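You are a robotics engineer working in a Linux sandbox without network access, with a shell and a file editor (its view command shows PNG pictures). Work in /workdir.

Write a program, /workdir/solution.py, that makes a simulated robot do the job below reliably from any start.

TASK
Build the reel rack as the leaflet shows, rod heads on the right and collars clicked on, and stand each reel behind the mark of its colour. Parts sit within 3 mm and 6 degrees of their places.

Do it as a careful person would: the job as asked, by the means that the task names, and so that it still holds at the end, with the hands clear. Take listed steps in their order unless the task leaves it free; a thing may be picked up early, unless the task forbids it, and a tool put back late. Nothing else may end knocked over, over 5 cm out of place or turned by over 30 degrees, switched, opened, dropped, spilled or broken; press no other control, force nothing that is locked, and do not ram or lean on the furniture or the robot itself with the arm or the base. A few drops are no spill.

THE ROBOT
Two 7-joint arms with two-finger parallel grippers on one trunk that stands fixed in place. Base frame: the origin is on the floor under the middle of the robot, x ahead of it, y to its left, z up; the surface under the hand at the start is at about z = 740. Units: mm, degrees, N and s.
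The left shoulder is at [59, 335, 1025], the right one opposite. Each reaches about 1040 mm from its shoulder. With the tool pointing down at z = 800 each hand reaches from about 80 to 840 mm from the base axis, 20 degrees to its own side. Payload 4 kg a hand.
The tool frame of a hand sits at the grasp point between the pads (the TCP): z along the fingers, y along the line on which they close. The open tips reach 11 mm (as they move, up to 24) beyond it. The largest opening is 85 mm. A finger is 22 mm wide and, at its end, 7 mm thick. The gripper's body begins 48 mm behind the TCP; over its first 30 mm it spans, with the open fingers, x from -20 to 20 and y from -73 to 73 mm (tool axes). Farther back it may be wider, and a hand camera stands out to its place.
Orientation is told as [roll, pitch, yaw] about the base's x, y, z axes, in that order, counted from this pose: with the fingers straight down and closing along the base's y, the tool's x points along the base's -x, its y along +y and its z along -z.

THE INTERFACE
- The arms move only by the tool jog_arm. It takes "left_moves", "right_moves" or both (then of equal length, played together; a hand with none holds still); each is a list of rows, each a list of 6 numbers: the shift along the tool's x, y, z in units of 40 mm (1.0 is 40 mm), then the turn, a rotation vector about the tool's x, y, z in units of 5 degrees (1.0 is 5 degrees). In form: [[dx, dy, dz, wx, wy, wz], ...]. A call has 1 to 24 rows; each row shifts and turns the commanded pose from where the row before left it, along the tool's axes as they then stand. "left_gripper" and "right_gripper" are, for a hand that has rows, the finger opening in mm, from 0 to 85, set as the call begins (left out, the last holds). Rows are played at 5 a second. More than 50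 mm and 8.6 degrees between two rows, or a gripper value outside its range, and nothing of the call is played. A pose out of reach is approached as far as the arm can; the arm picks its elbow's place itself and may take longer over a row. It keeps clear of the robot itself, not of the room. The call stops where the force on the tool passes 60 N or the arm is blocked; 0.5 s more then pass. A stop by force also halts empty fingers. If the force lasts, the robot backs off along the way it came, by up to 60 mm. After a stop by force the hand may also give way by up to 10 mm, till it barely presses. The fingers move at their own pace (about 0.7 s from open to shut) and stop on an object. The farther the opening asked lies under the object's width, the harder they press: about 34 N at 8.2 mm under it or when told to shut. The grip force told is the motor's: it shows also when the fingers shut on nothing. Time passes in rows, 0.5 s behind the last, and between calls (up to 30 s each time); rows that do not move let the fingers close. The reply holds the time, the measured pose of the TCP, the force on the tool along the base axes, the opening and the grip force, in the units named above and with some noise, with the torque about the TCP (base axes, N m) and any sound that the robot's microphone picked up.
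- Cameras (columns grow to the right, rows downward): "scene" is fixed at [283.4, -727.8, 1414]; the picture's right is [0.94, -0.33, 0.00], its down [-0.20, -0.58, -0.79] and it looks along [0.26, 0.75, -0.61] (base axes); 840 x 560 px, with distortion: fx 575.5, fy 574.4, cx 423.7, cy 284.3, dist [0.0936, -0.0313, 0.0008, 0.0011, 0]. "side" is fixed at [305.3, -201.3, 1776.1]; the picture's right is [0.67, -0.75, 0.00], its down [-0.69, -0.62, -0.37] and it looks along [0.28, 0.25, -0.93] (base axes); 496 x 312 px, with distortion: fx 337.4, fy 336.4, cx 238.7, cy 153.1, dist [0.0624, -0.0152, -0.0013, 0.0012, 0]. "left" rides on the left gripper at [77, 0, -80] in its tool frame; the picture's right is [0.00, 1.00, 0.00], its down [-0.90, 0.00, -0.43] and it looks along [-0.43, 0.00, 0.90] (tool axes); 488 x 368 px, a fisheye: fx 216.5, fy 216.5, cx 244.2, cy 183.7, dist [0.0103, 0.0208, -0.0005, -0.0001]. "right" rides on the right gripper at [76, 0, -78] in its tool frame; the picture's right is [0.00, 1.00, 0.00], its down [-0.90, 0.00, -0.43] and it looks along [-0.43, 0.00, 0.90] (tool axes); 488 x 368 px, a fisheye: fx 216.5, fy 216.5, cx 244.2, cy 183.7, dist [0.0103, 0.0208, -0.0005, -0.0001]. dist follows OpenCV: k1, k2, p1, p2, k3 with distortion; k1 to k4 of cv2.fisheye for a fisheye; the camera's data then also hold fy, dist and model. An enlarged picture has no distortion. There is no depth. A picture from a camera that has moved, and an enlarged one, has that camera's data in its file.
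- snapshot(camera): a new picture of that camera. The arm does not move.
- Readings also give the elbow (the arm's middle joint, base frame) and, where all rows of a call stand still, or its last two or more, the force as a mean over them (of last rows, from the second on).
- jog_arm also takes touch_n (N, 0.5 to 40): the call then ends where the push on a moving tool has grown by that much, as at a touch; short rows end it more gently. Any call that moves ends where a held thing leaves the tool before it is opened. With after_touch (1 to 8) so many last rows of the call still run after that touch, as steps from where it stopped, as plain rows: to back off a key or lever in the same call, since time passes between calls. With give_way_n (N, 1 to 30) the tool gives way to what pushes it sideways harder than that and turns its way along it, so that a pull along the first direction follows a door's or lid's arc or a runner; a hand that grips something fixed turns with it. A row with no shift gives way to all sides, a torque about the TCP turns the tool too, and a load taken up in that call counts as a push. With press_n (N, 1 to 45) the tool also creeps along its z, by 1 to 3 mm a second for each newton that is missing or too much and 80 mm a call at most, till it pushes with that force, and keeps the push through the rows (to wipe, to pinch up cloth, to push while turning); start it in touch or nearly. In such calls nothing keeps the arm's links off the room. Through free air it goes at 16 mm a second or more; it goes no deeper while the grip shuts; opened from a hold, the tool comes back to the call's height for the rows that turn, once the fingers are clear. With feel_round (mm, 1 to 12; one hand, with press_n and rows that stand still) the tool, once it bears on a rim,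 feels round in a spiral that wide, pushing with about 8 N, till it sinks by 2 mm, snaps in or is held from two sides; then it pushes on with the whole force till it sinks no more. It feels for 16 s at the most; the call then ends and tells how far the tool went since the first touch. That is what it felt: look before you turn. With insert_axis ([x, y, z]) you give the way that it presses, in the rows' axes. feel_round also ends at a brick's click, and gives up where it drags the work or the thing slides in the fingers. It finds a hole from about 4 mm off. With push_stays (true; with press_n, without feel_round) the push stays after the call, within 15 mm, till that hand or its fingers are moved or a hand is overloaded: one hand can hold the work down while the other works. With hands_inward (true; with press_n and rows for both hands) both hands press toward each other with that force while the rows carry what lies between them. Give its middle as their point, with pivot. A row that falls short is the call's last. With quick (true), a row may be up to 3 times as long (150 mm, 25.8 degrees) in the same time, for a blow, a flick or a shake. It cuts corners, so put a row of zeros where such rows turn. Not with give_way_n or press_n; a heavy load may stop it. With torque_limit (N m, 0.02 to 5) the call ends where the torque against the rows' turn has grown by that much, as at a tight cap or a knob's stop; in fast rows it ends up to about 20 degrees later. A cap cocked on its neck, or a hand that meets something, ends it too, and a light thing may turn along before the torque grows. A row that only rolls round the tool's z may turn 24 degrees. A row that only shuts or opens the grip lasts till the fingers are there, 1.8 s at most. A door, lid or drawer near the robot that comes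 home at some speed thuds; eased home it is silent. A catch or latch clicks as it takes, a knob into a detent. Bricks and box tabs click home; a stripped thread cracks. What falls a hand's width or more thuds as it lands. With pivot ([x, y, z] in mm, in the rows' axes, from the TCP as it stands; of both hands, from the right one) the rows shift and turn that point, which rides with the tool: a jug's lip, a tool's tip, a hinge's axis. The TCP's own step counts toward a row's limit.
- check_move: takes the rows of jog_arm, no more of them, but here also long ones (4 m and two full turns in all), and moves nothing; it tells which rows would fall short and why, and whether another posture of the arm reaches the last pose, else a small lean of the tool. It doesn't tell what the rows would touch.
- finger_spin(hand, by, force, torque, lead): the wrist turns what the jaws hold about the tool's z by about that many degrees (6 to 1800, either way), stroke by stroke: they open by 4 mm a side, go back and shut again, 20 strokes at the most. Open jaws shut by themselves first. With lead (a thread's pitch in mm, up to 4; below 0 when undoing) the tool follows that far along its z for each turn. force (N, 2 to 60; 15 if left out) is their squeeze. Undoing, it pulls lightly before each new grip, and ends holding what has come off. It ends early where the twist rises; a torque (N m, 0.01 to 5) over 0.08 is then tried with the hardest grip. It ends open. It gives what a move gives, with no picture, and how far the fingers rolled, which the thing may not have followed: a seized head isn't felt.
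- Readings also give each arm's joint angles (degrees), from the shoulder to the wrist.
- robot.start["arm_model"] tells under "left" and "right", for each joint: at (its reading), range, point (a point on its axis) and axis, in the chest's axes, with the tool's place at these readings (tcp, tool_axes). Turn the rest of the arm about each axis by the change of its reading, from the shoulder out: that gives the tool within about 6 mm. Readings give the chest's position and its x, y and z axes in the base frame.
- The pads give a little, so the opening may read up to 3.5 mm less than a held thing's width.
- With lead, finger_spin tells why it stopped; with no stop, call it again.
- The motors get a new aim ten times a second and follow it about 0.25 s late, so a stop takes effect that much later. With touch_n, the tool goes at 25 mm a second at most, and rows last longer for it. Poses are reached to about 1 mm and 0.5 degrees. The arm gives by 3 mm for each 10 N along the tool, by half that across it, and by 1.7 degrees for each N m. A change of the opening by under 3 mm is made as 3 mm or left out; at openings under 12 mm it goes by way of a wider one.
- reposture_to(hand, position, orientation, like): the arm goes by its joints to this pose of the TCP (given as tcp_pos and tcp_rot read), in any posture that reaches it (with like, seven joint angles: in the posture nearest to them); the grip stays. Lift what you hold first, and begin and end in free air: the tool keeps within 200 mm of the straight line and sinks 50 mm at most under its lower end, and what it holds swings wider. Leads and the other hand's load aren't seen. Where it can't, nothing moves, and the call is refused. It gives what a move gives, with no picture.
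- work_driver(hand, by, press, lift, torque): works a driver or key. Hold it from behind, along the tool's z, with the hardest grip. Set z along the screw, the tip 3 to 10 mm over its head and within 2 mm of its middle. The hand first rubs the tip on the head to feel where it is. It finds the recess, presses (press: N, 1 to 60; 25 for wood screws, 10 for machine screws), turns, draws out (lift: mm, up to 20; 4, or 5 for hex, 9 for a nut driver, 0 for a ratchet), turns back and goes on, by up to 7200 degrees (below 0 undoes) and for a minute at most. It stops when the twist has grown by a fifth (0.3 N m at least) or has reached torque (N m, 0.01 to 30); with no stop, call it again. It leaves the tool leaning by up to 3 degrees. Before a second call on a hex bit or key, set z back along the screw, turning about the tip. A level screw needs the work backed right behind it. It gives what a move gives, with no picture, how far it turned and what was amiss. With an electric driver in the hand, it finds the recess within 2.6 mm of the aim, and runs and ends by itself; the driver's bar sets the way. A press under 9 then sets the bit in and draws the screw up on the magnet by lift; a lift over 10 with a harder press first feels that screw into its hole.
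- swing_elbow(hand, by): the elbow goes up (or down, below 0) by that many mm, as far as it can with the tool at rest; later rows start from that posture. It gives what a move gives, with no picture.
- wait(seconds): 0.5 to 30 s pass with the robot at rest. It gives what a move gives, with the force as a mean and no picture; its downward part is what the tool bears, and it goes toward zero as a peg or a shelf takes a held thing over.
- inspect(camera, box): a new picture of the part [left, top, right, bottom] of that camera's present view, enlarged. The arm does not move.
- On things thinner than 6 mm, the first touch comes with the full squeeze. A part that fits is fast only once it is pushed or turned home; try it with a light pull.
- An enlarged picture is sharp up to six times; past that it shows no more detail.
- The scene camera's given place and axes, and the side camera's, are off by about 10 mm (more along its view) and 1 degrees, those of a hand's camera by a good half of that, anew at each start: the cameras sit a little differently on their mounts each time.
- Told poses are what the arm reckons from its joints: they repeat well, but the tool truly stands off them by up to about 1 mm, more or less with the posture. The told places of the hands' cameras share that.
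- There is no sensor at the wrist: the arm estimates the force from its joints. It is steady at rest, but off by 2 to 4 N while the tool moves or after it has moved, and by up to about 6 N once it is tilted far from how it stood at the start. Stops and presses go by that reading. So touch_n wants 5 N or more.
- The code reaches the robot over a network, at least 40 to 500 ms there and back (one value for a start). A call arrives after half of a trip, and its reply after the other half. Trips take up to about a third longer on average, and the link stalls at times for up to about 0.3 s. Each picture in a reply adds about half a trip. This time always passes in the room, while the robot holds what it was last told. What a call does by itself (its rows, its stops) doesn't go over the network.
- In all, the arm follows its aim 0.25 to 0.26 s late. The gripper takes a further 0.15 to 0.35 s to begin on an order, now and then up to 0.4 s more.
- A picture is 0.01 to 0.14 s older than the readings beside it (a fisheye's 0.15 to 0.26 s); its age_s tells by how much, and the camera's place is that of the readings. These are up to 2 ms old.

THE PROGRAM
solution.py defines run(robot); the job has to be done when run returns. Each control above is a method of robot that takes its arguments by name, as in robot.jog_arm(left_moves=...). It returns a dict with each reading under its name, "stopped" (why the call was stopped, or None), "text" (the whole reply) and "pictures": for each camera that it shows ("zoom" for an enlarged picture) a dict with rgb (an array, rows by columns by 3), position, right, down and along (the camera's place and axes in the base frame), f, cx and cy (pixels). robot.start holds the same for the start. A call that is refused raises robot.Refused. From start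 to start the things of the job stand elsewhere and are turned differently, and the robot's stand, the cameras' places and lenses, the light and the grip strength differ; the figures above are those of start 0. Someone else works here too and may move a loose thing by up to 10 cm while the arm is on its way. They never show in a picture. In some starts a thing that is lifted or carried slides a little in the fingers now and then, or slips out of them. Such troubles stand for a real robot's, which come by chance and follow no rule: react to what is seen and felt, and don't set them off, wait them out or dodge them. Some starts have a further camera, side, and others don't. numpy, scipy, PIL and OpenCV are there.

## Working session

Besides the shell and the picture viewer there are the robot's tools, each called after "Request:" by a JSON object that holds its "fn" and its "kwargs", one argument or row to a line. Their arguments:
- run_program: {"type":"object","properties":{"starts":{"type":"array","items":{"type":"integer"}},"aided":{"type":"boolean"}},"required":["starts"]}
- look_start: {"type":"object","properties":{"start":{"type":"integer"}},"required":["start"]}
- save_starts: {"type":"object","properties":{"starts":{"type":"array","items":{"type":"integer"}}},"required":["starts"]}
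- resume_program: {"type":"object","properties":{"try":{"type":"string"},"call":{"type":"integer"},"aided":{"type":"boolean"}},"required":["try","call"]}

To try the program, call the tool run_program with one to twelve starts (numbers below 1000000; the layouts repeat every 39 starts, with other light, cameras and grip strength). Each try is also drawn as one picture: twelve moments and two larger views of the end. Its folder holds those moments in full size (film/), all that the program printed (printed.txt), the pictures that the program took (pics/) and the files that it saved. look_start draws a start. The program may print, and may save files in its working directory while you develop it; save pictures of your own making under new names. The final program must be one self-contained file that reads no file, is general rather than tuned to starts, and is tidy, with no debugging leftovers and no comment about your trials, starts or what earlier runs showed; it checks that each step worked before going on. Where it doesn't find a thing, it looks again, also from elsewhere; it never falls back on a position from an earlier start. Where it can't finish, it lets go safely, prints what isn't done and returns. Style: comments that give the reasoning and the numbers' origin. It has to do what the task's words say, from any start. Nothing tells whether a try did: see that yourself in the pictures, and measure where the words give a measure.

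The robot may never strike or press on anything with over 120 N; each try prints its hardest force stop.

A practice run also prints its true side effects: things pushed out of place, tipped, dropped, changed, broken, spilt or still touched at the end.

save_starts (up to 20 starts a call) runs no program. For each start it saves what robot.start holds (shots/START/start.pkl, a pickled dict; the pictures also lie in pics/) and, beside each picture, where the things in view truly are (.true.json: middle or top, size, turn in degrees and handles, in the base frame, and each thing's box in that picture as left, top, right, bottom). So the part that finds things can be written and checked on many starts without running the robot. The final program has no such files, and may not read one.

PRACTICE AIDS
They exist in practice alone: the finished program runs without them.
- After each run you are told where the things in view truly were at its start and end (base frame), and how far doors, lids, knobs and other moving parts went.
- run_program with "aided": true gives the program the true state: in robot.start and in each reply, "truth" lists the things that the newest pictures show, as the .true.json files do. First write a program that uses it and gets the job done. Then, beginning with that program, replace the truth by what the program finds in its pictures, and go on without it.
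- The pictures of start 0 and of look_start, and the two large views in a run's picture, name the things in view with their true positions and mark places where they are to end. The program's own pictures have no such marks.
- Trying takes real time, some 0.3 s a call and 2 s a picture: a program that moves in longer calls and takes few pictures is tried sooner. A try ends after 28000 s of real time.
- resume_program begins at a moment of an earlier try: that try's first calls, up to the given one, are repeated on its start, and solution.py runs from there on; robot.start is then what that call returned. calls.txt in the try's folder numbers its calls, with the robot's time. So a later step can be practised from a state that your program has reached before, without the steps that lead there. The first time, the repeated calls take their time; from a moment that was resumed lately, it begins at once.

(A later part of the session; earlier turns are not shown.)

```bash
cd /workdir; cat src/40_fit.py src/50_detect.py src/55_table.py
```

```text
# ----------------------------------------------------------------------------
# Pictures, and fitting shapes to their edges
# ----------------------------------------------------------------------------

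CLEAR_EDGE = 0.02  # a fall of tone per pixel that stands out of the grain; the table's brightness is 1
ARM_ERROR = np.array([0.6, 0.6, 0.6, 0.07, 0.07, 0.07])  # how far a tool truly stands off its told pose
EDGE_SIGMA = 1.0   # pixels; fits leave 0.25, but neighbouring samples err alike
HUES = {"red": (2, 11), "orange": (22, 9), "yellow": (44, 13), "green": (128, 30), "blue": (220, 25)}  # middle, half width


def colour_cast(rgb):
    """The table's colour in a hand camera's wide picture, whose upper middle is mostly table."""
    height, width = rgb.shape[:2]
    pixels = rgb[height // 8:height // 2, width // 4:3 * width // 4].reshape(-1, 3).astype(float)
    pixels = pixels[pixels.mean(1) > 0.5 * np.percentile(pixels.mean(1), 75)]
    return np.median(pixels / pixels.mean(1, keepdims=True), 0)


def against_table(rgb, cast):
    """The picture in units of the table's colour. The exposure changes from picture to picture;
    the table is told from the white parts by being a tenth bluer."""
    rgb = cv2.GaussianBlur(rgb.astype(np.float32), (0, 0), 0.8) / cast.astype(np.float32)
    coarse = cv2.resize(rgb, None, fx=1 / 8, fy=1 / 8, interpolation=cv2.INTER_AREA).reshape(-1, 3)
    light = coarse.mean(1)
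    table = (np.ptp(coarse, axis=1) < 0.04 * light) & (light > 0.4 * np.percentile(light, 95))
    return rgb / np.float32(np.percentile(light[table], 60) if table.mean() > 0.04 else 150.0)


def tone_of(rgb, name):
    """A picture in which the named kind of surface is higher than what lies round it."""
    red, green, blue = np.moveaxis(rgb, 2, 0)
    light = (red + green + blue) / 3
    return {"light": lambda: light, "dark": lambda: -light, "grey": lambda: -light, "gleam": lambda: 2 * light,
            "orange": lambda: red - blue, "red": lambda: red - green, "yellow": lambda: (red + green) / 2 - blue,
            "green": lambda: green - red, "blue": lambda: blue - red}[name]()


def mask_of(rgb, name):
    """Where the picture shows the named kind of surface."""
    hue, saturation, value = np.moveaxis(cv2.cvtColor(rgb, cv2.COLOR_RGB2HSV), 2, 0)
    if name in HUES:
        middle, half_width = HUES[name]
        return (np.abs(wrap(hue - middle)) < half_width) & (saturation > 0.25) & (value > 0.17)
    return {"dark": value < 0.45,
            "grey": (value > 0.25) & (value < 0.88) & (saturation < 0.1),
            "gleam": (value > 0.35) & (saturation < 0.25),
            "table": (value > 0.55) & (value < 1.22) & (saturation < 0.045)}[name]


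class Link:
    """A pose that a fit may change. Sigma (mm and degrees, along its own axes) tells how far
    its first value is trusted; without sigma it is fixed."""

    def __init__(self, T, sigma=None):
        self.T, self.first = T.copy(), T.copy()
        self.sigma = None if sigma is None else np.asarray(sigma, float)


class Body:
    """A shape whose pose is the product of a chain of links."""

    def __init__(self, shape, *chain):
        self.shape, self.chain = shape, chain

    @property
    def T(self):
        T = np.eye(4)
        for link in self.chain:
            T = T @ link.T
        return T

    @property
    def points(self):
        return apply(self.T, self.shape.skin)

    @property
    def middle(self):
        return apply(self.T, (self.shape.skin.min(0) + self.shape.skin.max(0)) / 2)

    def motions(self, points):
        """For each free link, how the points move per mm and degree of it."""
        T = np.eye(4)
        for link in self.chain:
            T = T @ link.T
            if link.sigma is not None:
                axes = np.broadcast_to(T[:3, :3].T, (len(points), 3, 3))
                swing = np.cross(axes, (points - T[:3, 3])[:, None]) * np.pi / 180
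                yield link, np.concatenate([axes, swing], 1)


class View(Body):
    """An enlarged picture (a pinhole camera: x right, y down, z ahead) and what hides parts of it."""

    def __init__(self, picture, cast, chain, hands):
        super().__init__(None, *chain)
        self.rgb = against_table(picture["rgb"], cast)
        self.f, self.centre = picture["f"], np.array([picture["cx"], picture["cy"]])
        self.size = np.array(self.rgb.shape[1::-1])
        self.hands, self.screens = list(hands), list(hands)
        self.tone = functools.cache(functools.partial(tone_of, self.rgb))
        self.mask = functools.cache(functools.partial(mask_of, self.rgb))

    def loosened(self, sigma):
        """A copy whose place a fit may change by about sigma."""
        view = copy.copy(self)
        view.chain = Link(self.chain[0].T, sigma), *self.chain[1:]
        return view

    def project(self, points):
        p = apply(inv(self.T), points)
        return self.centre + self.f * p[..., :2] / np.maximum(p[..., 2:], 1e-3)

    def covers(self, pixels, margin=0.0):
        return ((pixels >= margin) & (pixels <= self.size - 1 - margin)).all(-1)

    def hidden(self, points, of):
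        """Which points of a body's outline don't show: behind something, or before its own kind."""
        hidden, eye = np.zeros(len(points), bool), self.T[:3, 3]
        for body in self.screens:
            if body is not of:
                back = inv(body.T)
                ends = eye + 3 * (points - eye) if body.shape is of.shape else points
                hidden |= body.shape.hides(apply(back, ends), apply(back, eye), 0.7)
        return hidden

    def silhouette(self, bodies, margin):
        """A mask of the bodies, grown by the margin."""
        mask = np.zeros(self.size[::-1], np.uint8)
        for body in bodies:
            for _, corners in body.shape.solids:
                corners = (apply(body.T, corners)[:, None] + margin * np.r_[np.eye(3), -np.eye(3)]).reshape(-1, 3)
                corners = corners[apply(inv(self.T), corners)[:, 2] > 10]
                if len(corners):
                    cv2.fillConvexPoly(mask, cv2.convexHull(self.project(corners).astype(np.int32)), 1)
        return mask

    def mapped(self, image, first, counts, cell):
        """The image's values on a level grid: so many cells along x and y, from the place of the first."""
        lens = np.array([[self.f, 0, self.centre[0] - 0.5], [0, self.f, self.centre[1] - 0.5], [0, 0, 1]])
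        to_picture = lens @ inv(self.T)[:3] @ np.array([[*cell * Y, 0], [*cell * X, 0], [*first, 1]]).T
        return cv2.warpPerspective(image.astype(np.float32), to_picture, (int(counts[1]), int(counts[0])),
                                   flags=cv2.INTER_LINEAR | cv2.WARP_INVERSE_MAP)


def sample(image, pixels):
    """Bilinear values at pixels[..., (column, row)]. Pixel centres lie at half numbers."""
    flat = np.asarray(pixels, float).reshape(-1, 2) - 0.5
    values = ndimage.map_coordinates(image, flat.T[::-1], order=1, mode="nearest")
    return values.reshape(np.shape(pixels)[:-1])


def visible_edges(view, body):
    """Places, picture positions, outward picture normals and tones of the edge samples in view."""
    shape, T = body.shape, body.T
    s, eye = shape.samples, apply(inv(T), view.T[:3, 3])
    seen = shape.facing(eye)
    seen[seen] = ~shape.hides(s[seen, :3], eye, -0.15) | (shape.tones[seen] == "gleam")
    seen[seen] = ~view.hidden(apply(T, s[seen, :3]), body)
    s, tones = s[seen], shape.tones[seen]
    points = apply(T, s[:, :3])
    pixels = view.project(points)
    along = view.project(apply(T, s[:, :3] + 0.1 * s[:, 3:6])) - pixels
    out = view.project(apply(T, s[:, :3] + 0.1 * s[:, 6:9])) - pixels
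    normals = unit(along[:, ::-1] * [1, -1])
    normals *= np.sign((normals * out).sum(1))[:, None]
    keep = view.covers(pixels, 4)
    return points[keep], pixels[keep], normals[keep], tones[keep]


def match_edges(view, body, reach):
    """Looks for each visible edge within reach (mm) across it. Gives the samples' places, the
    rates (pixels per mm) at which they cross their edge, the misses (pixels), how clear each
    edge is (0 to 1), and the pixels per mm there."""
    points, pixels, normals, tones = visible_edges(view, body)
    p = apply(inv(view.T), points)
    scale = view.f / p[:, 2]
    rates = np.c_[normals, -(normals * p[:, :2]).sum(1) / p[:, 2]] * scale[:, None] @ view.T[:3, :3].T
    span = np.maximum(reach * scale, 2.5)[:, None]
    steps = np.arange(-np.ceil(span.max(initial=3)) - 2, np.ceil(span.max(initial=3)) + 2.1, 0.5)
    spots = pixels[:, None] + steps[:, None] * normals[:, None]
    profile = np.zeros((len(points), len(steps)))
    for name in set(tones):
        mine = tones == name
        for side in (-1.5, 0, 1.5):  # three parallel profiles average the grain away
            profile[mine] += sample(view.tone(name), spots[mine] + side * normals[mine, None, ::-1] * [1, -1]) / 3
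    fall = -ndimage.gaussian_filter1d(profile, 1.5, axis=1, order=1, mode="nearest") * 2
    fall = np.where(tones[:, None] == "grey", np.abs(fall), fall)  # grey lies before black as well as white
    peaks = (fall >= np.roll(fall, 1, 1)) & (fall > np.roll(fall, -1, 1)) & (np.abs(steps) <= span)
    merit = np.where(peaks, fall * (1 - 0.6 * (steps / span) ** 2), 0)
    rows, best = np.arange(len(points)), merit.argmax(1).clip(1, len(steps) - 2)
    before, top, after = (fall[rows, best + k] for k in (-1, 0, 1))
    misses = steps[best] + 0.25 * (before - after) / np.minimum(before - 2 * top + after, -1e-9)
    clear = np.where(merit.max(1, initial=0) > 0, np.clip(top / CLEAR_EDGE - 0.25, 0, 1), 0)
    return points, rates, np.where(clear > 0, misses, 0), clear, scale


def fit(pairs, reaches=(6, 4, 2.5, 1.5, 1, 0.6)):
    """Moves all free links of the (view, body) pairs till the bodies' edges lie on the pictures'.
    Gives, for each pair, the share of its visible edge samples that were found in place."""
    links = list({id(link): link for pair in pairs for body in pair for link in body.chain
                  if link.sigma is not None}.values())
    index = {id(link): slice(6 * i, 6 * i + 6) for i, link in enumerate(links)}
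    stiffness = np.concatenate([link.sigma for link in links]) ** -2.0
    for reach in reaches:
        rows = []
        for view, body in pairs:
            points, rates, misses, clear, scale = match_edges(view, body, reach)
            J = np.zeros((len(points), 6 * len(links)))
            for sign, mover in ((1, body), (-1, view)):
                for link, motion in mover.motions(points):
                    J[:, index[id(link)]] += sign * np.einsum("nij,nj->ni", motion, rates)
            rows.append((J, misses, clear, np.maximum(reach * scale, 2.5)))
        J, misses, clear, span = (np.concatenate(part) for part in zip(*rows))
        drift = np.concatenate([twist(inv(link.first) @ link.T) for link in links])
        step = np.zeros(len(drift))
        for width in (1.0, 0.6, 0.4, 0.3):  # ever narrower Cauchy weights shed the false matches
            weights = clear / (1 + ((misses - J @ step) / (0.6 * width * span)) ** 2) ** 2 / EDGE_SIGMA ** 2
            step = np.linalg.solve(J.T * weights @ J + np.diag(stiffness), J.T @ (weights * misses) - stiffness * drift)
        for link in links:
            link.T = link.T @ from_twist(step[index[id(link)]])
    return [agreement(view, body) for view, body in pairs]


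def agreement(view, body, tolerance=0.5):
    """The share of the body's visible edge samples with a clear edge within the tolerance (mm) or 1.5 pixels."""
    _, _, misses, clear, scale = match_edges(view, body, 2 * tolerance)
    found = (clear > 0.2) & (np.abs(misses) < np.maximum(tolerance * scale, 1.5))
    return found.sum() / max(len(found), 12)


# ----------------------------------------------------------------------------
# Finding parts on the table
# ----------------------------------------------------------------------------

# For each kind: a point that shows its colour from any side, and the tones to look for.
LOOKS = {"base": ((BAYS[0], MARK_Y, PLATE_TOP), COLOURS), "divider": ((0, 0, 31), ("dark",)),
         "rod": ((-10, 0, 0), ("orange", "gleam")), "collar": ((0, 0, 0), ("orange",)), "guide": ((0, 0, 10), ("grey",)),
         **{colour: ((9.2, 0, 50), (colour,)) for colour in COLOURS}}


class Lie:
    """One way in which a part can lie: turned so, with its lowest point so high above the table. It looks the
    same after a yaw of 'period', and has to be turned over 'steps' times before it can go into the rack."""

    def __init__(self, kind, axes=np.eye(3), height=0.0, period=360, steps=0):
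        self.kind, self.period, self.steps = kind, period, steps
        self.T = pose(Z * (height - (SHAPES[kind].skin @ axes[2]).min()), axes)
        self.anchor, self.tones = apply(self.T, LOOKS[kind][0]), LOOKS[kind][1]

    def propped(self):
        """The ways in which it can lie much like this on or against something."""
        tilts = [np.eye(3)] + [turn(turn(Z, yaw) @ X, 22) for yaw in range(0, 360, 60)]
        return [Lie(self.kind, tilt @ self.T[:3, :3], height, 360, self.steps) for tilt in tilts for height in (0, 18)]


# How parts lie on the bare table, in the order of their steps.
LIES = {
    "base": [Lie("base", height=3)],
    "divider": [Lie("divider", period=180), Lie("divider", turn(X, 90), steps=1), Lie("divider", turn(Y, 90), steps=2)],
    "rod": [Lie("rod", turn(Y, 1.45))],  # on its head and its tip
    "collar": [Lie("collar", period=180), Lie("collar", turn(Y, 90), period=60, steps=1)],
    "guide": [Lie("guide", period=180), Lie("guide", turn(X, 90), steps=1)],
    **{colour: [Lie(colour), Lie(colour, turn(Y, -90), steps=1)] for colour in COLOURS}}

# How they are laid out at first: the rods on a rest, and the reels in a tote.
AS_DELIVERED = {**{kind: lies[0] for kind, lies in LIES.items()}, "rod": Lie("rod", height=ROD_REST_Z - HEAD_RADIUS),
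                **{colour: Lie(colour, height=TOTE_FLOOR) for colour in COLOURS}}

ON_TABLE = [10, 10, 0.4, 0.1, 0.1, 8]  # the freedom of a part whose lie is known
FALLEN = [10, 10, 10, 10, 10, 10]
WORK_AREA = np.array([[270, -620], [900, 620]])  # the table within the arms' reach

# The share of its outline that a part shows at least, in wide and in close pictures. A rod's gleam is faint.
FAR_MERIT = {"base": 0.55, "divider": 0.55, "rod": 0.4, "collar": 0.6, "guide": 0.65, **dict.fromkeys(COLOURS, 0.45)}
CLOSE_MERIT = {"base": 0.6, "divider": 0.55, "rod": 0.28, "collar": 0.8, "guide": 0.65, **dict.fromkeys(COLOURS, 0.5)}


class Part(Body):
    """A part that rests on the table: the first link is its place and yaw, the second how it lies."""

    def __init__(self, lie, T, sigma=ON_TABLE):
        super().__init__(SHAPES[lie.kind], Link(T, sigma), Link(lie.T))
        self.kind, self.lie, self.merit = lie.kind, lie, 0.0

    def rest_at(self, T):
        self.chain[0].first = self.chain[0].T = level((*T[:2, 3], TABLE), heading(T[:3, 0]))

    def as_it_lies(self):
        """The same part, with its tilt and height made its lie."""
        lie = Lie(self.kind, self.T[:3, :3], self.points[:, 2].min() - TABLE, 360, self.lie.steps)
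        part = Part(lie, self.T @ inv(lie.T))
        part.merit = self.merit
        return part


def usual_lies(kind):
    return list(dict.fromkeys([AS_DELIVERED[kind]] + LIES[kind]))


def guesses(view, lie, area, count):
    """The likeliest places of a part that lies so. Its outline is tried at every yaw on every spot of
    its colour, in a map of the picture at the anchor's height with cells of 1 mm."""
    shape, eye, height = SHAPES[lie.kind], view.T[:3, 3], TABLE + lie.anchor[2]
    wanted = np.isin(shape.tones, lie.tones)
    extent = np.linalg.norm(apply(lie.T, shape.samples[wanted, :3]) - lie.anchor, axis=1).max()
    yaws = np.arange(0, lie.period, min(15.0, np.degrees(4 / extent)))  # the far end moves by 4 mm a step
    poses = np.array([level((0, 0, 0), yaw) @ pose(-lie.anchor) @ lie.T for yaw in yaws])
    rim, area = int(extent + 60), np.asarray(area, int)
    corner = area[0] - rim
    cells = (*corner, height), area[1] + rim - corner, 1
    masks, tones = (np.array([cv2.GaussianBlur(view.mapped(image(tone), *cells), (0, 0), 1.0) for tone in lie.tones])
                    for image in (view.mask, view.tone))
    masks *= 1 - view.mapped(view.silhouette([body for body in view.screens if body.shape is not SHAPES["base"]], 2.0), *cells)
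    layer = np.array([lie.tones.index(tone) if tone in lie.tones else 0 for tone in shape.tones])
    seeds = np.argwhere(masks[0, rim:-rim:3, rim:-rim:3] > 0.2) * 3 + rim
    tiles, found = seeds // 48 @ [1000, 1], []
    for tile in np.unique(tiles):  # within a tile, the outline looks much the same
        spots = seeds[tiles == tile]
        near_eye = eye - (*corner + spots.mean(0), height)
        seen = shape.facing(np.einsum("nij,ni->nj", poses[:, :3, :3], near_eye - poses[:, :3, 3])) & wanted
        evenly = (np.arange(40) / 40 * seen.sum(1)[:, None]).astype(int)
        chosen = np.take_along_axis(np.argsort(~seen, 1, kind="stable"), evenly, 1)
        s = shape.samples[chosen]
        rays = [np.einsum("nij,nkj->nki", poses[:, :3, :3], s[..., :3] + 0.1 * way) + poses[:, None, :3, 3] - near_eye
                for way in (0, s[..., 3:6], s[..., 6:9])]
        at, along, out = (near_eye[:2] - ray[..., :2] * near_eye[2] / np.minimum(ray[..., 2:], -1) for ray in rays)
        normals = unit((along - at)[..., ::-1] * [1, -1])
        normals *= np.sign((normals * (out - at)).sum(-1))[..., None]
        stride = [masks.shape[2], 1]
        inner, outer = ((spots @ stride)[:, None, None] + layer[chosen] * masks[0].size
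                        + np.round(at + offset * normals).clip(-rim, rim - 1).astype(int) @ stride for offset in (-1.5, 2.5))
        contrast = np.clip((tones.take(inner) - tones.take(outer)) / 0.15, -0.3, 1)
        score = (masks.take(inner) * (0.3 + contrast)).mean(2)
        found += [(row.max(), *spot, yaws[row.argmax()]) for row, spot in zip(score, spots)]
    places, taken = [], []
    for score, i, j, yaw in sorted(found, reverse=True)[:40 * count]:
        if len(places) < count and score > 0.3 and all(np.hypot(i - k, j - m) > 10 for k, m in taken):
            taken.append((i, j))
            places.append(level([*corner + (i, j), TABLE], yaw) @ pose([*-lie.anchor[:2], 0]))
    return places


def in_sight(view, body):
    """The share of the body's outline that is in the picture and not hidden."""
    facing = body.shape.facing(apply(inv(body.T), view.T[:3, 3]))
    points = apply(body.T, body.shape.samples[facing, :3])
    return np.mean(view.covers(view.project(points), 4) & ~view.hidden(points, body))


def gleaming(view, rod):
    """The share of the shaft in view that is a bright streak between darker flanks. Without it, any orange knob
    passes for a rod's head, and the grain or a white edge for its gleam."""
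    axis = apply(rod.T, np.outer(np.arange(10, ROD_LENGTH - 10, 4), X))
    axis = axis[view.covers(view.project(axis), 4) & ~view.hidden(axis, rod)]
    across = unit(np.cross(rod.T[:3, 0], view.T[:3, 3] - rod.T[:3, 3]))
    light = sample(view.tone("light"), view.project(axis + np.arange(-6, 6.1, 0.5)[:, None, None] * across))
    return np.sum((light[6:-6] - np.maximum(light[:-12], light[12:])).max(0) > 0.03) / max(len(axis), 10)


def refine(part, views, reaches=(4, 3, 2, 1.2, 0.8)):
    """Fits the part to the pictures that show it, which may disagree by a few mm. Its merit is the share of its
    outline that was found, and less if too little is in sight. The full rack hides three quarters of its base."""
    enough = 0.25 if part.kind == "base" and any(isinstance(body, Fitted) for body in views[0].screens) else 0.67
    shares = np.array([in_sight(view, part) for view in views])
    views, shares = list(itertools.compress(views, shares > 0.45 * enough)), shares[shares > 0.45 * enough]
    if len(views) > 1:
        views = [view.loosened(2 * ARM_ERROR) for view in views]
    agreements = fit([(view, part) for view in views], reaches) if views else []
    if part.kind == "rod":
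        agreements = [found * gleaming(view, part) for found, view in zip(agreements, views)]
    part.merit = np.dot(agreements, shares) / max(shares.sum(), enough)
    return part


def find(lies, views, area, count, earlier, close=False):
    """The parts that the pictures show in these lies, best first. In doubt, a part still lies as it did earlier.
    A collar's outline is nearly round: to get its yaw from close pictures, it is fitted from four turns."""
    turns = (0, 45, 90, 135) if close and lies[0].kind == "collar" else (0,)
    kept = [refine(Part(part.lie, part.chain[0].T), views) for part in earlier if len(turns) == 1]
    found = [refine(Part(lie, T @ level((0, 0, 0), yaw)), views)
             for view in views for lie in lies for T in guesses(view, lie, area, count) for yaw in turns]
    return distinct(kept + found, kept)


def find_base(views, area):
    """The base in the picture that shows it best, while the cameras' places are still unknown, most of all in depth."""
    lie = AS_DELIVERED["base"]
    starts = [(view, shifted(T, depth * unit(apply(T, (0, MARK_Y, PLATE_TOP)) - view.T[:3, 3])))
              for view in views for T in guesses(view, lie, area, 2) for depth in (-12, 0, 12)]
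    found = [refine(Part(lie, T, [10, 10, 10, 0.7, 0.7, 8]), [view], (8, 6, 4, 3, 2, 1.2, 0.8)) for view, T in starts]
    return max((base for base in found if base.merit > FAR_MERIT["base"]), key=lambda base: base.merit, default=None)


def find_fallen(kind, views, area):
    """The parts of a kind that close pictures from two sides show, however they lie, best first.
    The pictures tell a height only to some 3 mm, so a usual lie that fits about as well is taken for the true one."""
    tried = [refine(Part(lie, T, FALLEN), [view], (8, 5, 3, 1.5))
             for view in views for stable in LIES[kind] for lie in stable.propped() for T in guesses(view, lie, area, 2)]
    usual = [part for lie in usual_lies(kind) for part in find([lie], views, area, 2, [], close=True)]
    likely = sorted(tried, key=lambda part: -part.merit)[:20] + [Part(part.lie, part.chain[0].T, FALLEN) for part in usual]
    found = distinct([refine(part, views, (9, 6, 4, 2.5, 1.5, 0.8)).as_it_lies() for part in likely])
    return [max((plain for plain in usual if np.linalg.norm(plain.middle - part.middle) < 6 and plain.merit > part.merit - 0.06),
                key=lambda plain: plain.merit, default=part) for part in found]


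def distinct(parts, favoured=()):
    """The parts that don't stand in the place of a better one, best first."""
    kept = []
    for part in sorted(parts, key=lambda part: -part.merit - 0.06 * (part in favoured)):
        if not any(overlap(part, other) for other in kept):
            kept.append(part)
    return kept


def overlap(a, b, margin=0.0):
    """Whether one body reaches into the other, grown by the margin."""
    return any(p.shape.contains(apply(inv(p.T) @ q.T, q.shape.skin), margin).any() for p, q in ((a, b), (b, a)))


def seam_depth(view, T):
    """How much darker than the face round it a close picture shows the seam of a collar at T, on its clearest face."""
    corners, eye = ring(0, COLLAR_RADIUS, n=6), apply(inv(T), view.T[:3, 3])
    faces = np.array([np.linspace(a, b, 20)[4:-4] for a, b in zip(corners, np.roll(corners, -1, 0))
                      if unit(a + b) @ unit(eye * [0, 1, 1]) > 0.4])
    lines = faces + np.outer(COLLAR_SEAM + np.linspace(-1.5, 1.5, 31), X)[:, None, None]
    light = sample(view.tone("light"), view.project(apply(T, lines))).mean(2)
    return (((light[:-10] + light[10:]) / 2 - light[5:-5]) / light.mean(0)).max()


def locate_shaft(views, T):
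    """The pose of a rod that is held near T, and how clearly the worse picture shows it. Steel has a faint outline,
    but a strong gleam where it mirrors the ceiling. In the pads the rod can sink or tip, and hardly swerve."""
    along, up = T[:3, 0], unit(Z - T[2, 0] * T[:3, 0])
    ways, shares = np.array([np.cross(up, along), up]), np.linspace(0.3, 0.95, 26)[:, None]
    lights = [np.where(view.silhouette(view.screens, 0.0), 1.0, view.tone("light")) for view in views]
    best = np.zeros(4)  # the head's and the tip's shift, each to the side and upward
    for spans, counts in (((0, 10, 5, 30), (1, 7, 15, 87)), ((3, 4, 1.4, 1.4), (7, 9, 9, 9)), ((1, 1, 0.4, 0.4), (5, 5, 7, 7))):
        trials = best + grid(*(np.linspace(-span, span, n) for span, n in zip(spans, counts))).reshape(-1, 4)
        head, tip = T[:3, 3] + trials[:, :2] @ ways, T[:3, 3] + ROD_LENGTH * along + trials[:, 2:] @ ways
        axes, scores = head[:, None] + shares * (tip - head)[:, None], []
        for view, light in zip(views, lights):
            across = unit(np.cross(along, view.T[:3, 3] - T[:3, 3]))
            gleam = ROD_RADIUS * unit(np.cross(across, along) + up) @ across
            comb = ((gleam, 1), (gleam - 2, -0.5), (gleam + 2, -0.5), (-4.6, 1), (-3.4, -1), (3.4, -1), (4.6, 1))
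            scores.append(sum(weight * sample(light, view.project(axes + offset * across)).mean(1) for offset, weight in comb))
        winner = np.argmax(sum(scores) - 0.001 * (trials[:, :2] ** 2).sum(1))  # in doubt, the head has stayed
        best = trials[winner]
    swing = Rotation.align_vectors(tip[winner] - head[winner], along)[0].as_matrix()
    return pose(head[winner], swing @ T[:3, :3]), min(score[winner] for score in scores)


# ----------------------------------------------------------------------------
# What else stands on the table
# ----------------------------------------------------------------------------

MAP_CORNER, MAP_SIZE, MAP_CELL = np.array([200, -720]), np.array([840, 1440]), 4
LOW_CLUTTER = 30.0   # the tote and the rods' rest are no higher
LEAFLET_SLOPE = 2.3  # the leaflets lean back by 25 degrees or more


class Survey:
    """What some wide pictures show of the table."""

    def __init__(self, views):
        self.views = views
        self.cells = grid(*(np.arange(0, size, MAP_CELL) + low + MAP_CELL / 2
                            for low, size in zip(MAP_CORNER, MAP_SIZE)), [TABLE])[:, :, 0]
        bare = self.highest(lambda view: view.mask("table") * (1 - view.silhouette(view.hands, 2.0))) > 0.9
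        patches, _ = ndimage.label(ndimage.binary_opening(bare, np.ones((2, 2))))
        self.bare = patches == np.bincount(patches[patches > 0], minlength=1).argmax()

    def highest(self, image_of):
        """For each cell, the highest value that the views' images have there."""
        return np.max([view.mapped(image_of(view), self.cells[0, 0], self.cells.shape, MAP_CELL) for view in self.views], 0)

    def parts(self, lies, count, earlier, known):
        """The best parts in these lies. Drawings on a leaflet lie far from bare table, the tote's walls
        close to a reel, and a rod's head looks like a collar."""
        depth, parts = ndimage.distance_transform_edt(~self.bare) * MAP_CELL, []
        for part in find(lies, self.views, WORK_AREA, count + 5, earlier):
            cell = ((part.middle[:2] - MAP_CORNER) // MAP_CELL).astype(int).clip(0, np.array(depth.shape) - 1)
            if (part.merit > FAR_MERIT[part.kind] and (part.kind in COLOURS or depth[tuple(cell)] < 40)
                    and not any(overlap(part, other, 6 if other.kind in COLOURS + ("rod",) else -2) for other in known)):
                parts.append(part)
        return parts[:count + 8 * (lies[0].kind == "collar")]  # another kit's pulleys may pass for collars

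    def clutter(self, parts, tote):
        """A height map of what is neither bare table nor a part: low at its rim, rising inward like a leaflet.
        The tote, given by the places where reels stood, is low all over."""
        behind_part = self.highest(lambda view: view.silhouette(parts, 4.0)) > 0
        shown = self.highest(lambda view: 1 - view.silhouette(parts + view.hands, 4.0)) > 0.99
        clutter = ndimage.binary_opening(~self.bare & (shown | ~behind_part), np.ones((2, 2)))
        shade = Relief(np.zeros(MAP_SIZE, np.float32), [part for part in parts if part.kind in ("base", "divider", "guide")], 25)
        clutter = ndimage.binary_propagation(clutter & (shade.top[::MAP_CELL, ::MAP_CELL] == 0), mask=clutter)  # no mere shadows
        tall = clutter & (self.cells[..., 0] > WORK_AREA[0, 0] + 100)
        for place in tote:
            tall &= np.linalg.norm(self.cells[..., :2] - place[:2], axis=-1) > 70
        rise = LEAFLET_SLOPE * MAP_CELL * ndimage.distance_transform_edt(tall)
        top = TABLE + clutter * np.maximum(LOW_CLUTTER, np.minimum(rise, 300))
        return top.repeat(MAP_CELL, 0).repeat(MAP_CELL, 1).astype(np.float32)


class Relief:
    """The height of the clutter and of some bodies, in cells of 1 mm, widened by a margin."""

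    def __init__(self, clutter, bodies, margin):
        top = np.zeros_like(clutter)
        solids = [apply(body.T, corners) for body in bodies for _, corners in body.shape.solids]
        for corners in sorted(solids, key=lambda corners: corners[:, 2].max()):
            outline = ((corners[:, :2] - MAP_CORNER - 0.5)[:, ::-1] * 16).astype(np.int32)
            cv2.fillConvexPoly(top, cv2.convexHull(outline), corners[:, 2].max(), shift=4)
        self.top = cv2.dilate(np.maximum(top, clutter), np.ones((2 * margin + 1,) * 2, np.uint8))

    def clearance(self, points):
        """For each set of points, how far the lowest is above what lies under it."""
        cells = (points[..., :2] - MAP_CORNER).astype(int).clip(0, MAP_SIZE - 1)
        return (points[..., 2] - self.top[cells[..., 0], cells[..., 1]]).min(-1)
```

```bash
cd /workdir; cat src/60_hand.py src/65_plan.py
```

```text
# ----------------------------------------------------------------------------
# Moving the hands and taking pictures
# ----------------------------------------------------------------------------

ROW_SHIFT, ROW_TURN, MAX_ROWS = 40.0, 5.0, 24  # the units and the limit of jog_arm's rows
FAST, CARRY, SLOW = 45.0, 16.0, 5.0            # mm a row: empty, loaded, and near things
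TURN_STEP = 8.0                                # degrees a row; 8.6 are allowed
UPPER_ARM, FOREARM, WRIST_BEHIND_TCP = 421.0, 314.0, 310.0  # from the arm's model
WRIST_REACH = 712.0                            # keeps off the stretched arm
WRIST_LEAST_X = 171.0                          # ahead of the shoulder: keeps the wrist off the trunk
SEAM = 25.0                                    # how far to keep from the ends of the last joint's turn


class Setback(Exception):
    """A step did not go as planned and has to be looked at again."""


def camera_pose(picture):
    axes = np.column_stack([picture[key] for key in ("right", "down", "along")])
    return pose(picture["position"], Rotation.from_matrix(axes).as_matrix())


def lean_and_yaw(T):
    """A tool's axes as a yaw of the upright tool, followed by a lean (a rotation vector)."""
    lean = Rotation.align_vectors(T[:3, 2], -Z)[0]
    return lean.as_rotvec(degrees=True), heading(-lean.inv().apply(T[:3, 0]))


class Hand:
    sigma = None  # as a link in a chain, a hand is where its readings say

    def __init__(self, rig, name):
        self.rig, self.name = rig, name
        self.side = 1 if name == "left" else -1
        self.offset = np.zeros(3)  # how far the tool truly stands off its told place
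        start = rig.reading
        self.shoulder = np.add(start["chest position"], start["arm_model"][name]["point"][1])
        self.lens = start["pictures"][name]
        self.cast = colour_cast(self.lens["rgb"])
        self.told_mount = inv(self.T) @ camera_pose(self.lens)
        self.mount = Link(self.told_mount)
        self.aim = self.T  # the commanded pose: rows count from it, and the robot doesn't tell it

    def read(self, key):
        return np.array(self.rig.reading[f"{self.name}_{key}"], float)

    @property
    def T(self):
        return pose(self.read("tcp_pos") + self.offset, Rotation.from_euler("xyz", self.read("tcp_rot"), True).as_matrix() @ POINT_DOWN)

    @property
    def gap(self):
        return float(self.read("finger_gap"))

    @property
    def pinching(self):
        return bool(self.gap > 3 and self.read("grasp_force") > 5)

    def to_wrist(self, T):
        return T[:3, 3] - WRIST_BEHIND_TCP * T[:3, 2] - self.shoulder

    def stretch(self, T):
        return np.linalg.norm(self.to_wrist(T))

    def winding(self, T):
        """The tool's yaw from the arm's own direction. With the elbow up, the last joint's range
        covers 5 to 355 degrees of it: the camera can't be swung through the shoulder's side."""
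        return (lean_and_yaw(T)[1] - heading(T[:3, 3] - self.shoulder)) % 360

    def can_take(self, T, slack=0):
        """Whether the arm takes the pose with its elbow up, its limits widened by the slack (mm and degrees).
        Far leaned, the wrist has to stay bent downward."""
        line, stretch, lean = self.to_wrist(T), self.stretch(T), angle_between(T[:3, 2], -Z)
        if max(stretch - WRIST_REACH, WRIST_LEAST_X - line[0], lean - 56, abs(self.winding(T) - 180) - 180 + SEAM) > slack:
            return False
        if lean < 36 + slack:
            return True
        dip = np.degrees(np.arccos((stretch ** 2 + FOREARM ** 2 - UPPER_ARM ** 2) / (2 * stretch * FOREARM)))
        forearm = turn(np.cross(Z, line), dip) @ line
        return np.cross(forearm, T[:3, 2]) @ np.cross(Z, line) > 0 and 25 < angle_between(forearm, T[:3, 2]) < 105

    def within_reach(self, T, pivot):
        """T leaned about the pivot, wrist toward the shoulder, just as far as the reach needs."""
        axis = np.cross(Z, self.shoulder - pivot)
        for angle in range(0, 46, 3):
            leaned = pose(pivot, turn(axis, angle)) @ pose(-np.asarray(pivot)) @ T
            if self.stretch(leaned) <= WRIST_REACH:
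                break
        return leaned

    def path(self, goals, step, rows=1):
        """One pose a row through the goals, so many rows to each at least, the wrist turning the way its range allows."""
        poses, here = [], self.aim
        by_joint = 180 - self.side * self.read("joint angles")[6]
        winding = by_joint + wrap(self.winding(here) - by_joint)
        for goal in goals:
            (lean0, yaw0), (lean1, yaw1) = lean_and_yaw(here), lean_and_yaw(goal)
            swing = wrap(heading(goal[:3, 3] - self.shoulder) - heading(here[:3, 3] - self.shoulder))
            spin = wrap(yaw1 - yaw0)
            if abs(spin) > 5 or abs(swing) > 5:
                spin = self.winding(goal) - winding + swing
            winding += spin - swing
            shift = goal[:3, 3] - here[:3, 3]
            angle = np.hypot(spin, np.linalg.norm(lean1 - lean0)) * 1.04
            n = int(max(rows, np.ceil(np.linalg.norm(shift) / step), np.ceil(angle / min(TURN_STEP, step))))
            if len(poses) > 1 and step > 2 * SLOW:
                poses.append(here)  # a still row, so that the lagging arm doesn't cut the corner
            for s in np.arange(1, n + 1) / n:
                lean = Rotation.from_rotvec(lean0 + s * (lean1 - lean0), degrees=True).as_matrix()
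                poses.append(pose(here[:3, 3] + s * shift, lean @ turn(Z, yaw0 + s * spin) @ POINT_DOWN))
            here = goal
        return poses

    def move(self, *goals, step=FAST, grip=None, rest=0, **options):
        """Goes through the goals and rests for so many rows. Tells whether a touch ended the move."""
        poses = self.path(goals, step)
        poses += [poses[-1] if poses else self.aim] * rest
        return self.rig.play({self: poses}, {self: grip}, **options)

    def set_grip(self, gap):
        self.move(grip=gap, rest=1)  # a lone still row lasts till the fingers are there

    def raise_elbow(self):
        """Each turn of the wrist leaves the elbow farther to one side, in the end in the other arm's way."""
        if abs(unit(np.cross(Z, self.to_wrist(self.T))) @ (self.read("elbow") - self.shoulder)) > 70:
            self.rig.call("swing_elbow", hand=self.name, by=200)
            self.resync()

    @property
    def twisted(self):
        """Whether the shoulder, the upper arm or the wrist is turned half round. Then a joint soon meets its end."""
        angles = self.read("joint angles")
        return min(angles[1], angles[5]) < 0 or abs(angles[2]) > 110

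    def untwist(self):
        """Takes the same pose with the elbow up and the joints near the middle of their ranges."""
        like = [0, 15, 0, 100, 0, 70, self.side * (180 - self.winding(self.T))]
        self.rig.call("reposture_to", hand=self.name, position=self.read("tcp_pos").tolist(),
                      orientation=self.read("tcp_rot").tolist(), like=like)
        self.resync()

    def resync(self, share=1.0):
        """Takes the measured pose for the commanded one; the joints' friction makes it only so good."""
        self.aim = self.aim @ from_twist(share * twist(inv(self.aim) @ self.T))

    def settle(self, goal, point=(0, 0, 0), tolerance=0.35):
        """Goes to the goal, and makes up for friction till a point in the tool's axes is close to it."""
        self.move(goal, step=2 * SLOW, rest=1)
        for _ in range(3):
            if np.linalg.norm(apply(self.T, point) - apply(goal, point), axis=-1).max() < tolerance:
                break
            self.resync(0.7)
            self.move(goal, rest=1)

    def body(self, T=None, gap=None):
        return Body(make_hand(round(self.gap if gap is None else gap)), Link(self.T if T is None else T))

    def photograph(self, points, margin=10.0):
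        """An enlarged picture of these points and the margin round them."""
        seen = apply(inv(self.T @ self.mount.T), points).reshape(-1, 3)
        seen = seen[:, None] + margin * np.array([X, -X, Y, -Y])
        flat = (seen[..., :2] / np.maximum(seen[..., 2:], 1.0)).reshape(-1, 2).clip(-1.3, 1.3)
        corners = grid(*np.c_[flat.min(0), flat.max(0)])
        lens = self.lens
        K = np.array([[lens["f"], 0, lens["cx"]], [0, lens["fy"], lens["cy"]], [0, 0, 1]])
        pixels = cv2.fisheye.distortPoints(corners, K, np.asarray(lens["dist"], float))
        # inspect gives the square round the box's undistorted corners, so the inner box is enough.
        low = np.array([pixels[0, :, 0].max(), pixels[:, 0, 1].max()])
        high = np.array([pixels[1, :, 0].min(), pixels[:, 1, 1].min()])
        size = np.array(lens["rgb"].shape[1::-1])
        low = np.clip(low, 0, size - 30)
        high = np.clip(high, low + 30, size)
        picture = self.rig.call("inspect", camera=self.name, box=[int(v) for v in (*low, *np.ceil(high))])["pictures"]["zoom"]
        tool = Link(shifted(camera_pose(picture) @ inv(self.told_mount), self.offset))
        fingers = make_hand(round(self.gap) - 3 * self.pinching, camera=False)  # the pads mirror what they hold
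        return View(picture, self.cast, [tool, self.mount], [Body(fingers, tool), self.rig.other(self).body()])


class Rig:
    """Both hands and the robot's latest reading."""

    def __init__(self, robot):
        self.robot, self.reading = robot, robot.start
        self.hands = self.left, self.right = Hand(self, "left"), Hand(self, "right")

    def other(self, hand):
        return self.right if hand is self.left else self.left

    def call(self, control, **arguments):
        try:
            reply = getattr(self.robot, control)(**arguments)
        except self.robot.Refused as refusal:
            raise Setback(f"{control} was refused: {refusal}") from refusal
        if "left_tcp_pos" in reply:
            self.reading = reply
        return reply

    def play(self, paths, grips=None, pressing=False, **options):
        """Plays the hands' paths together. Tells whether a touch ended them; any other stop is a setback."""
        count = max(len(poses) for poses in paths.values())
        paths = {hand: [hand.aim] + poses + [(poses or [hand.aim])[-1]] * (count - len(poses))
                 for hand, poses in paths.items()}
        for first in range(0, count, MAX_ROWS):
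            arguments = dict(options)
            for hand, poses in paths.items():
                part = poses[first:first + MAX_ROWS + 1]
                steps = np.array([twist(inv(a) @ b) for a, b in zip(part, part[1:])])
                arguments[f"{hand.name}_moves"] = (steps / np.repeat([ROW_SHIFT, ROW_TURN], 3)).round(5).tolist()
                if grips and grips.get(hand) is not None:
                    arguments[f"{hand.name}_gripper"] = float(np.clip(grips[hand], 0, 85))
                hand.aim = part[-1]
            stopped = self.call("jog_arm", **arguments)["stopped"]
            if stopped:
                touched = "feel_round" in options or "touch_n" in options and "as much as was asked" in stopped
                for hand, poses in paths.items():
                    hand.aim = nearest_on(poses[first:first + MAX_ROWS + 1], hand.T) if touched else hand.T
                if touched:
                    return True
                raise Setback(stopped)
        for hand in paths:
            shift, angle = apart(hand.aim, hand.T)
            if not pressing:
                hand.resync(1.0 if shift > 2.5 or angle > 1.0 else 0.3)
                if shift > 12 or angle > 5:
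                    raise Setback(f"the {hand.name} hand fell {shift:.0f} mm and {angle:.0f} degrees short")
        return False

    def move_both(self, left, right, step=FAST, grips=None, rest=0, **options):
        paths = {self.left: self.left.path(left, step), self.right: self.right.path(right, step)}
        longest = max(paths.values(), key=len)
        longest += longest[-1:] * rest
        return self.play(paths, grips, **options)


def nearest_on(poses, T):
    """The pose on a path that lies nearest to T: after a touch, the commanded pose is there."""
    best = []
    for a, b in zip(poses, poses[1:]):
        way = b[:3, 3] - a[:3, 3]
        s = np.clip((T[:3, 3] - a[:3, 3]) @ way / max(way @ way, 1e-9), 0, 1)
        best.append(a @ from_twist(s * twist(inv(a) @ b)))
    return min(best, key=lambda P: np.linalg.norm(P[:3, 3] - T[:3, 3]))


# ----------------------------------------------------------------------------
# Where parts go, and how they are held
# ----------------------------------------------------------------------------

HOVER = 105.0  # this far back from a grasp, the hand's camera has the part in the middle of its view
REEL_Z = ROD_Z + np.sqrt((REEL_RADIUS + ROD_RADIUS) ** 2 - HOLE_Y ** 2)  # a reel rests on both rods
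ROUND = ("rod", "collar") + COLOURS  # their turn about their own x doesn't matter


def twins(kind, T):
    """The poses in which a part looks the same as at T."""
    return [T] if kind in ("base", "rod") else [T, T @ pose(axes=turn(X if kind == "collar" else Z, 180))]


class Seat:
    """A part's place in the rack's axes. It goes in along 'way', from 'standoff' mm before the place, with the
    hand's camera on the side 'camera'. 'eyes' are the directions from which the free hand watches, and 'leads'
    the part's points that have to hit their holes. With 'lanes', it comes from so far behind the rack."""

    def __init__(self, name, kind, hand, T, way, standoff, camera, eyes, leads=((0, 0, 0),), lanes=()):
        self.name, self.kind, self.hand, self.T = name, kind, hand, T
        self.way, self.standoff, self.camera, self.eyes, self.leads, self.lanes = way, standoff, camera, eyes, leads, lanes

    def holds(self, T):
        """Whether a part at T, in the rack's axes, sits within the task's 3 mm and 6 degrees.
        A rod may stand out three times as far: its collar draws it home."""
        if self.kind in ROUND:
            angle = min(angle_between(P[:3, 0], T[:3, 0]) for P in twins(self.kind, self.T))
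        else:
            angle = min(apart(P, T)[1] for P in twins(self.kind, self.T))
        off = apply(inv(self.T), T[:3, 3]) / [3 if self.kind == "rod" else 1, 1, 1]
        return np.linalg.norm(off) < 3 and angle < 6


LANES = (125, 112, 95)  # the longer the better, as far as the arm reaches
ROD_SIDES = (("back", HOLE_Y), ("front", -HOLE_Y))
SEATS = (  # in the leaflet's order
    [Seat(f"divider {i + 1}", "divider", "left", pose((x, 0, SLOT_FLOOR)), -Z, 38, Y, [(0.85, 0, 1)],
          [(0, -52, 0), (0, 52, 0)], LANES) for i, x in enumerate(SLOTS)]
    + [Seat(f"{side} rod", "rod", "right", level((WALL_OUTSIDE, y, ROD_Z + 1), 180), -X, ROD_LENGTH + 14, X,
            [(-0.45, -0.8, 0.85), (-0.45, 0.15, 1)], [(ROD_LENGTH, 0, 0)]) for side, y in ROD_SIDES]
    + [Seat(f"{side} collar", "collar", "left", pose((-WALL_OUTSIDE - COLLAR_LENGTH / 2, y, ROD_Z - 0.5)), X, 24, -X,
            [(0.7, 0, 1)]) for side, y in ROD_SIDES]
    + [Seat("tape guide", "guide", "left", pose((0, PEG_Y, PLATE_TOP)), -Z, 26, -Y, [(0.85, -0.3, 0.9)],
            [(-73, 0, 0), (73, 0, 0)])]
    + [Seat(f"{colour} reel", colour, "left", pose((x, 0, REEL_Z)), -Z, 62, Y, [(0.85, 0, 1)], lanes=LANES)
       for colour, x in zip(COLOURS, BAYS)])


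class Fitted(Body):
    """A part in its seat: it goes wherever the rack goes."""

    def __init__(self, seat, rack):
        super().__init__(SHAPES[seat.kind], rack.chain[0], Link(seat.T))
        self.seat, self.kind = seat, seat.kind


class Grip:
    """A way to pinch a part, in its own axes: the pads close along 'across' on 'width' mm, from 'opening'. The tips
    go 'bite' mm beyond 'point', or up to 'spare' less where they would meet the table or the part's own 'floor'.
    The hand may lean by up to 'lean' about the closing line, and roll by up to 'roll' across it.
    With 'ahead', the camera is on the other side."""

    def __init__(self, across, point, width, opening, bite, spare=4.5, floor=-np.inf, lean=30, roll=0, ahead=None):
        self.across, self.point, self.width, self.opening = across, point, width, opening
        self.bite, self.spare, self.floor, self.ahead = bite, spare, floor, ahead
        self.tilts = list(itertools.product(range(-lean, lean + 1, 6), range(-roll, roll + 1, 6)))

    def tools(self, T):
        """The tool's poses on a part at T."""
        across = T[:3, :3] @ self.across
        if abs(across[2]) > 0.71:
            return
        down, tip = unit(across * across[2] - Z), finger_tip(self.width)
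        corners = box([-11, 11], np.array([-1, 1]) * (self.opening / 2 + 7), [tip])
        for y, (lean, roll) in itertools.product((across, -across), self.tilts):
            axes = np.c_[np.cross(y, down), y, down] @ turn(Y, lean) @ turn(X, roll)
            tool = pose(apply(T, self.point) + (self.bite - tip) * axes[:, 2], axes)
            lack = max(0, TABLE + 1.4 - apply(tool, corners)[:, 2].min(), self.floor - apply(inv(T) @ tool, corners)[:, 2].min())
            if lack < -self.spare * axes[2, 2] and (self.ahead is None or axes[:, 0] @ T[:3, :3] @ self.ahead < 0):
                yield backed_off(tool, lack / -axes[2, 2])


# The grips with which a part can go into the rack.
GRIPS = {
    # The fingers go into the second and fourth slot, over the base's centre of weight.
    "base": [Grip(X, (0, -13, PLATE_TOP), 60.2, 66, 5.5, 2.5, floor=SLOT_FLOOR + 1.5)],
    "divider": [Grip(X, (0, y, 51), 12, opening, 10) for opening in (19, 16) for y in (0, -10, 10)],
    # The pads stay 2 mm behind the head's face and 3.5 mm behind the collar's, which have to meet the wall.
    "rod": [Grip(Y, (-13, 0, 0), 2 * HEAD_RADIUS, 28, 7, 3.5, lean=0, roll=30, ahead=X)],
    "collar": [Grip(Y, (-6.2, 0, 0), 2 * COLLAR_RADIUS, 28, 7.2, 3, lean=12, ahead=X)],
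    # By its middle tooth: there is no room for a finger between the guide and the dividers.
    "guide": [Grip(X, (0, 0, 16), TOOTH, 23, 3.6, 3, floor=12.3)],
    **{colour: [Grip(X, (0, 0, 0), REEL_WIDTH, 28, 28 - REEL_RADIUS)] for colour in COLOURS}}

# Further grips, to bring a part nearer or to turn it over: leaned one way to take it, the other way to lay it down.
OTHER_GRIPS = {
    "divider": [Grip(Z, (0, 0, 31), DIVIDER_HEIGHT, 72, 4.5, 11, lean=48)]
               + [Grip(X, (0, y, 38), 12, 21, 8, lean=54) for y in (-30, 30)],
    "rod": [Grip(Y, (-8, 0, 0), 2 * HEAD_RADIUS, 28, 7, 3.5, lean=18, roll=24)],
    "collar": [Grip(Y, (0, 0, 0), 2 * COLLAR_RADIUS, 27, 7.2, 12, lean=54, roll=12),
               Grip(X, (0, 0, 0), COLLAR_LENGTH, 24, 7.2, 6, roll=6)],
    "guide": [Grip(Y, (0, 0, 10), 14.2, 23, 6), Grip(X, (0, 0, 16), TOOTH, 23, 3.6, 11, floor=4, lean=48)]}


class Load(Body):
    """A part in a hand, which is the first link of its chain. The second is its slide between the pads."""
    SLIDE = [5, 0.8, 5, 0.7, 6, 0.7]

    def __init__(self, hand, part, grip, tool):
        pinch = pose((0, 0, finger_tip(grip.width) - 8))
        super().__init__(part.shape, hand, Link(pinch, self.SLIDE), Link(inv(tool @ pinch) @ part.T))
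        self.hand, self.part, self.kind, self.grip, self.grasp = hand, part, part.kind, grip, tool

    @property
    def in_hand(self):
        return self.chain[1].T @ self.chain[2].T

    @property
    def sag(self):
        """How far the part can slide and swing down before it leaves the fingers."""
        return 8.0 if self.kind in ("base", "collar") else 22.0

    def search(self, views):
        """Fits the slide to the pictures: from where it was and, while that fits badly, from farther off."""
        (_, slide, grasp), before, trials = self.chain, self.chain[1].T, []
        pairs, size = [(view.loosened(None), self) for view in views], 0.4 if self.kind == "collar" else 1
        if self.kind == "collar":  # pinched across its corners, it may roll onto its flats
            grasp.T = grasp.first @ pose(axes=turn(X, 30 * (self.hand.gap < COLLAR_RADIUS + COLLAR_FLAT)))
        for swing, x, z in itertools.product((0, -15, 15, -30, 30, -45, 45), (0, -12, 12), (0, 10, -10)):
            slide.T = before @ from_twist(size * np.array([x, 0, z, 0, swing, 0]))
            trials.append((np.mean(fit(pairs, np.maximum(size * np.array([9, 9, 6, 4, 2.5, 1.5, 1]), 1))), slide.T))
            if trials[-1][0] > 0.7:
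                break
        slide.T = max(trials, key=lambda trial: trial[0])[1]

    def seen_at(self, T):
        self.chain[1].T = inv(self.hand.T) @ T @ inv(self.chain[2].T)

    def tools_for(self, T):
        """The tool's poses that put the part at T; a round one is turned about its axis till the tool is most upright."""
        tool, roll = inv(self.in_hand), self.kind in ROUND and abs(T[2, 0]) < 0.5
        return [P @ pose(axes=turn(X, roll * (heading(-P[2, 1:3]) - heading(tool[1:3, 2])))) @ tool for P in twins(self.kind, T)]


def backed_off(T, distance):
    return T @ pose((0, 0, -distance))
```

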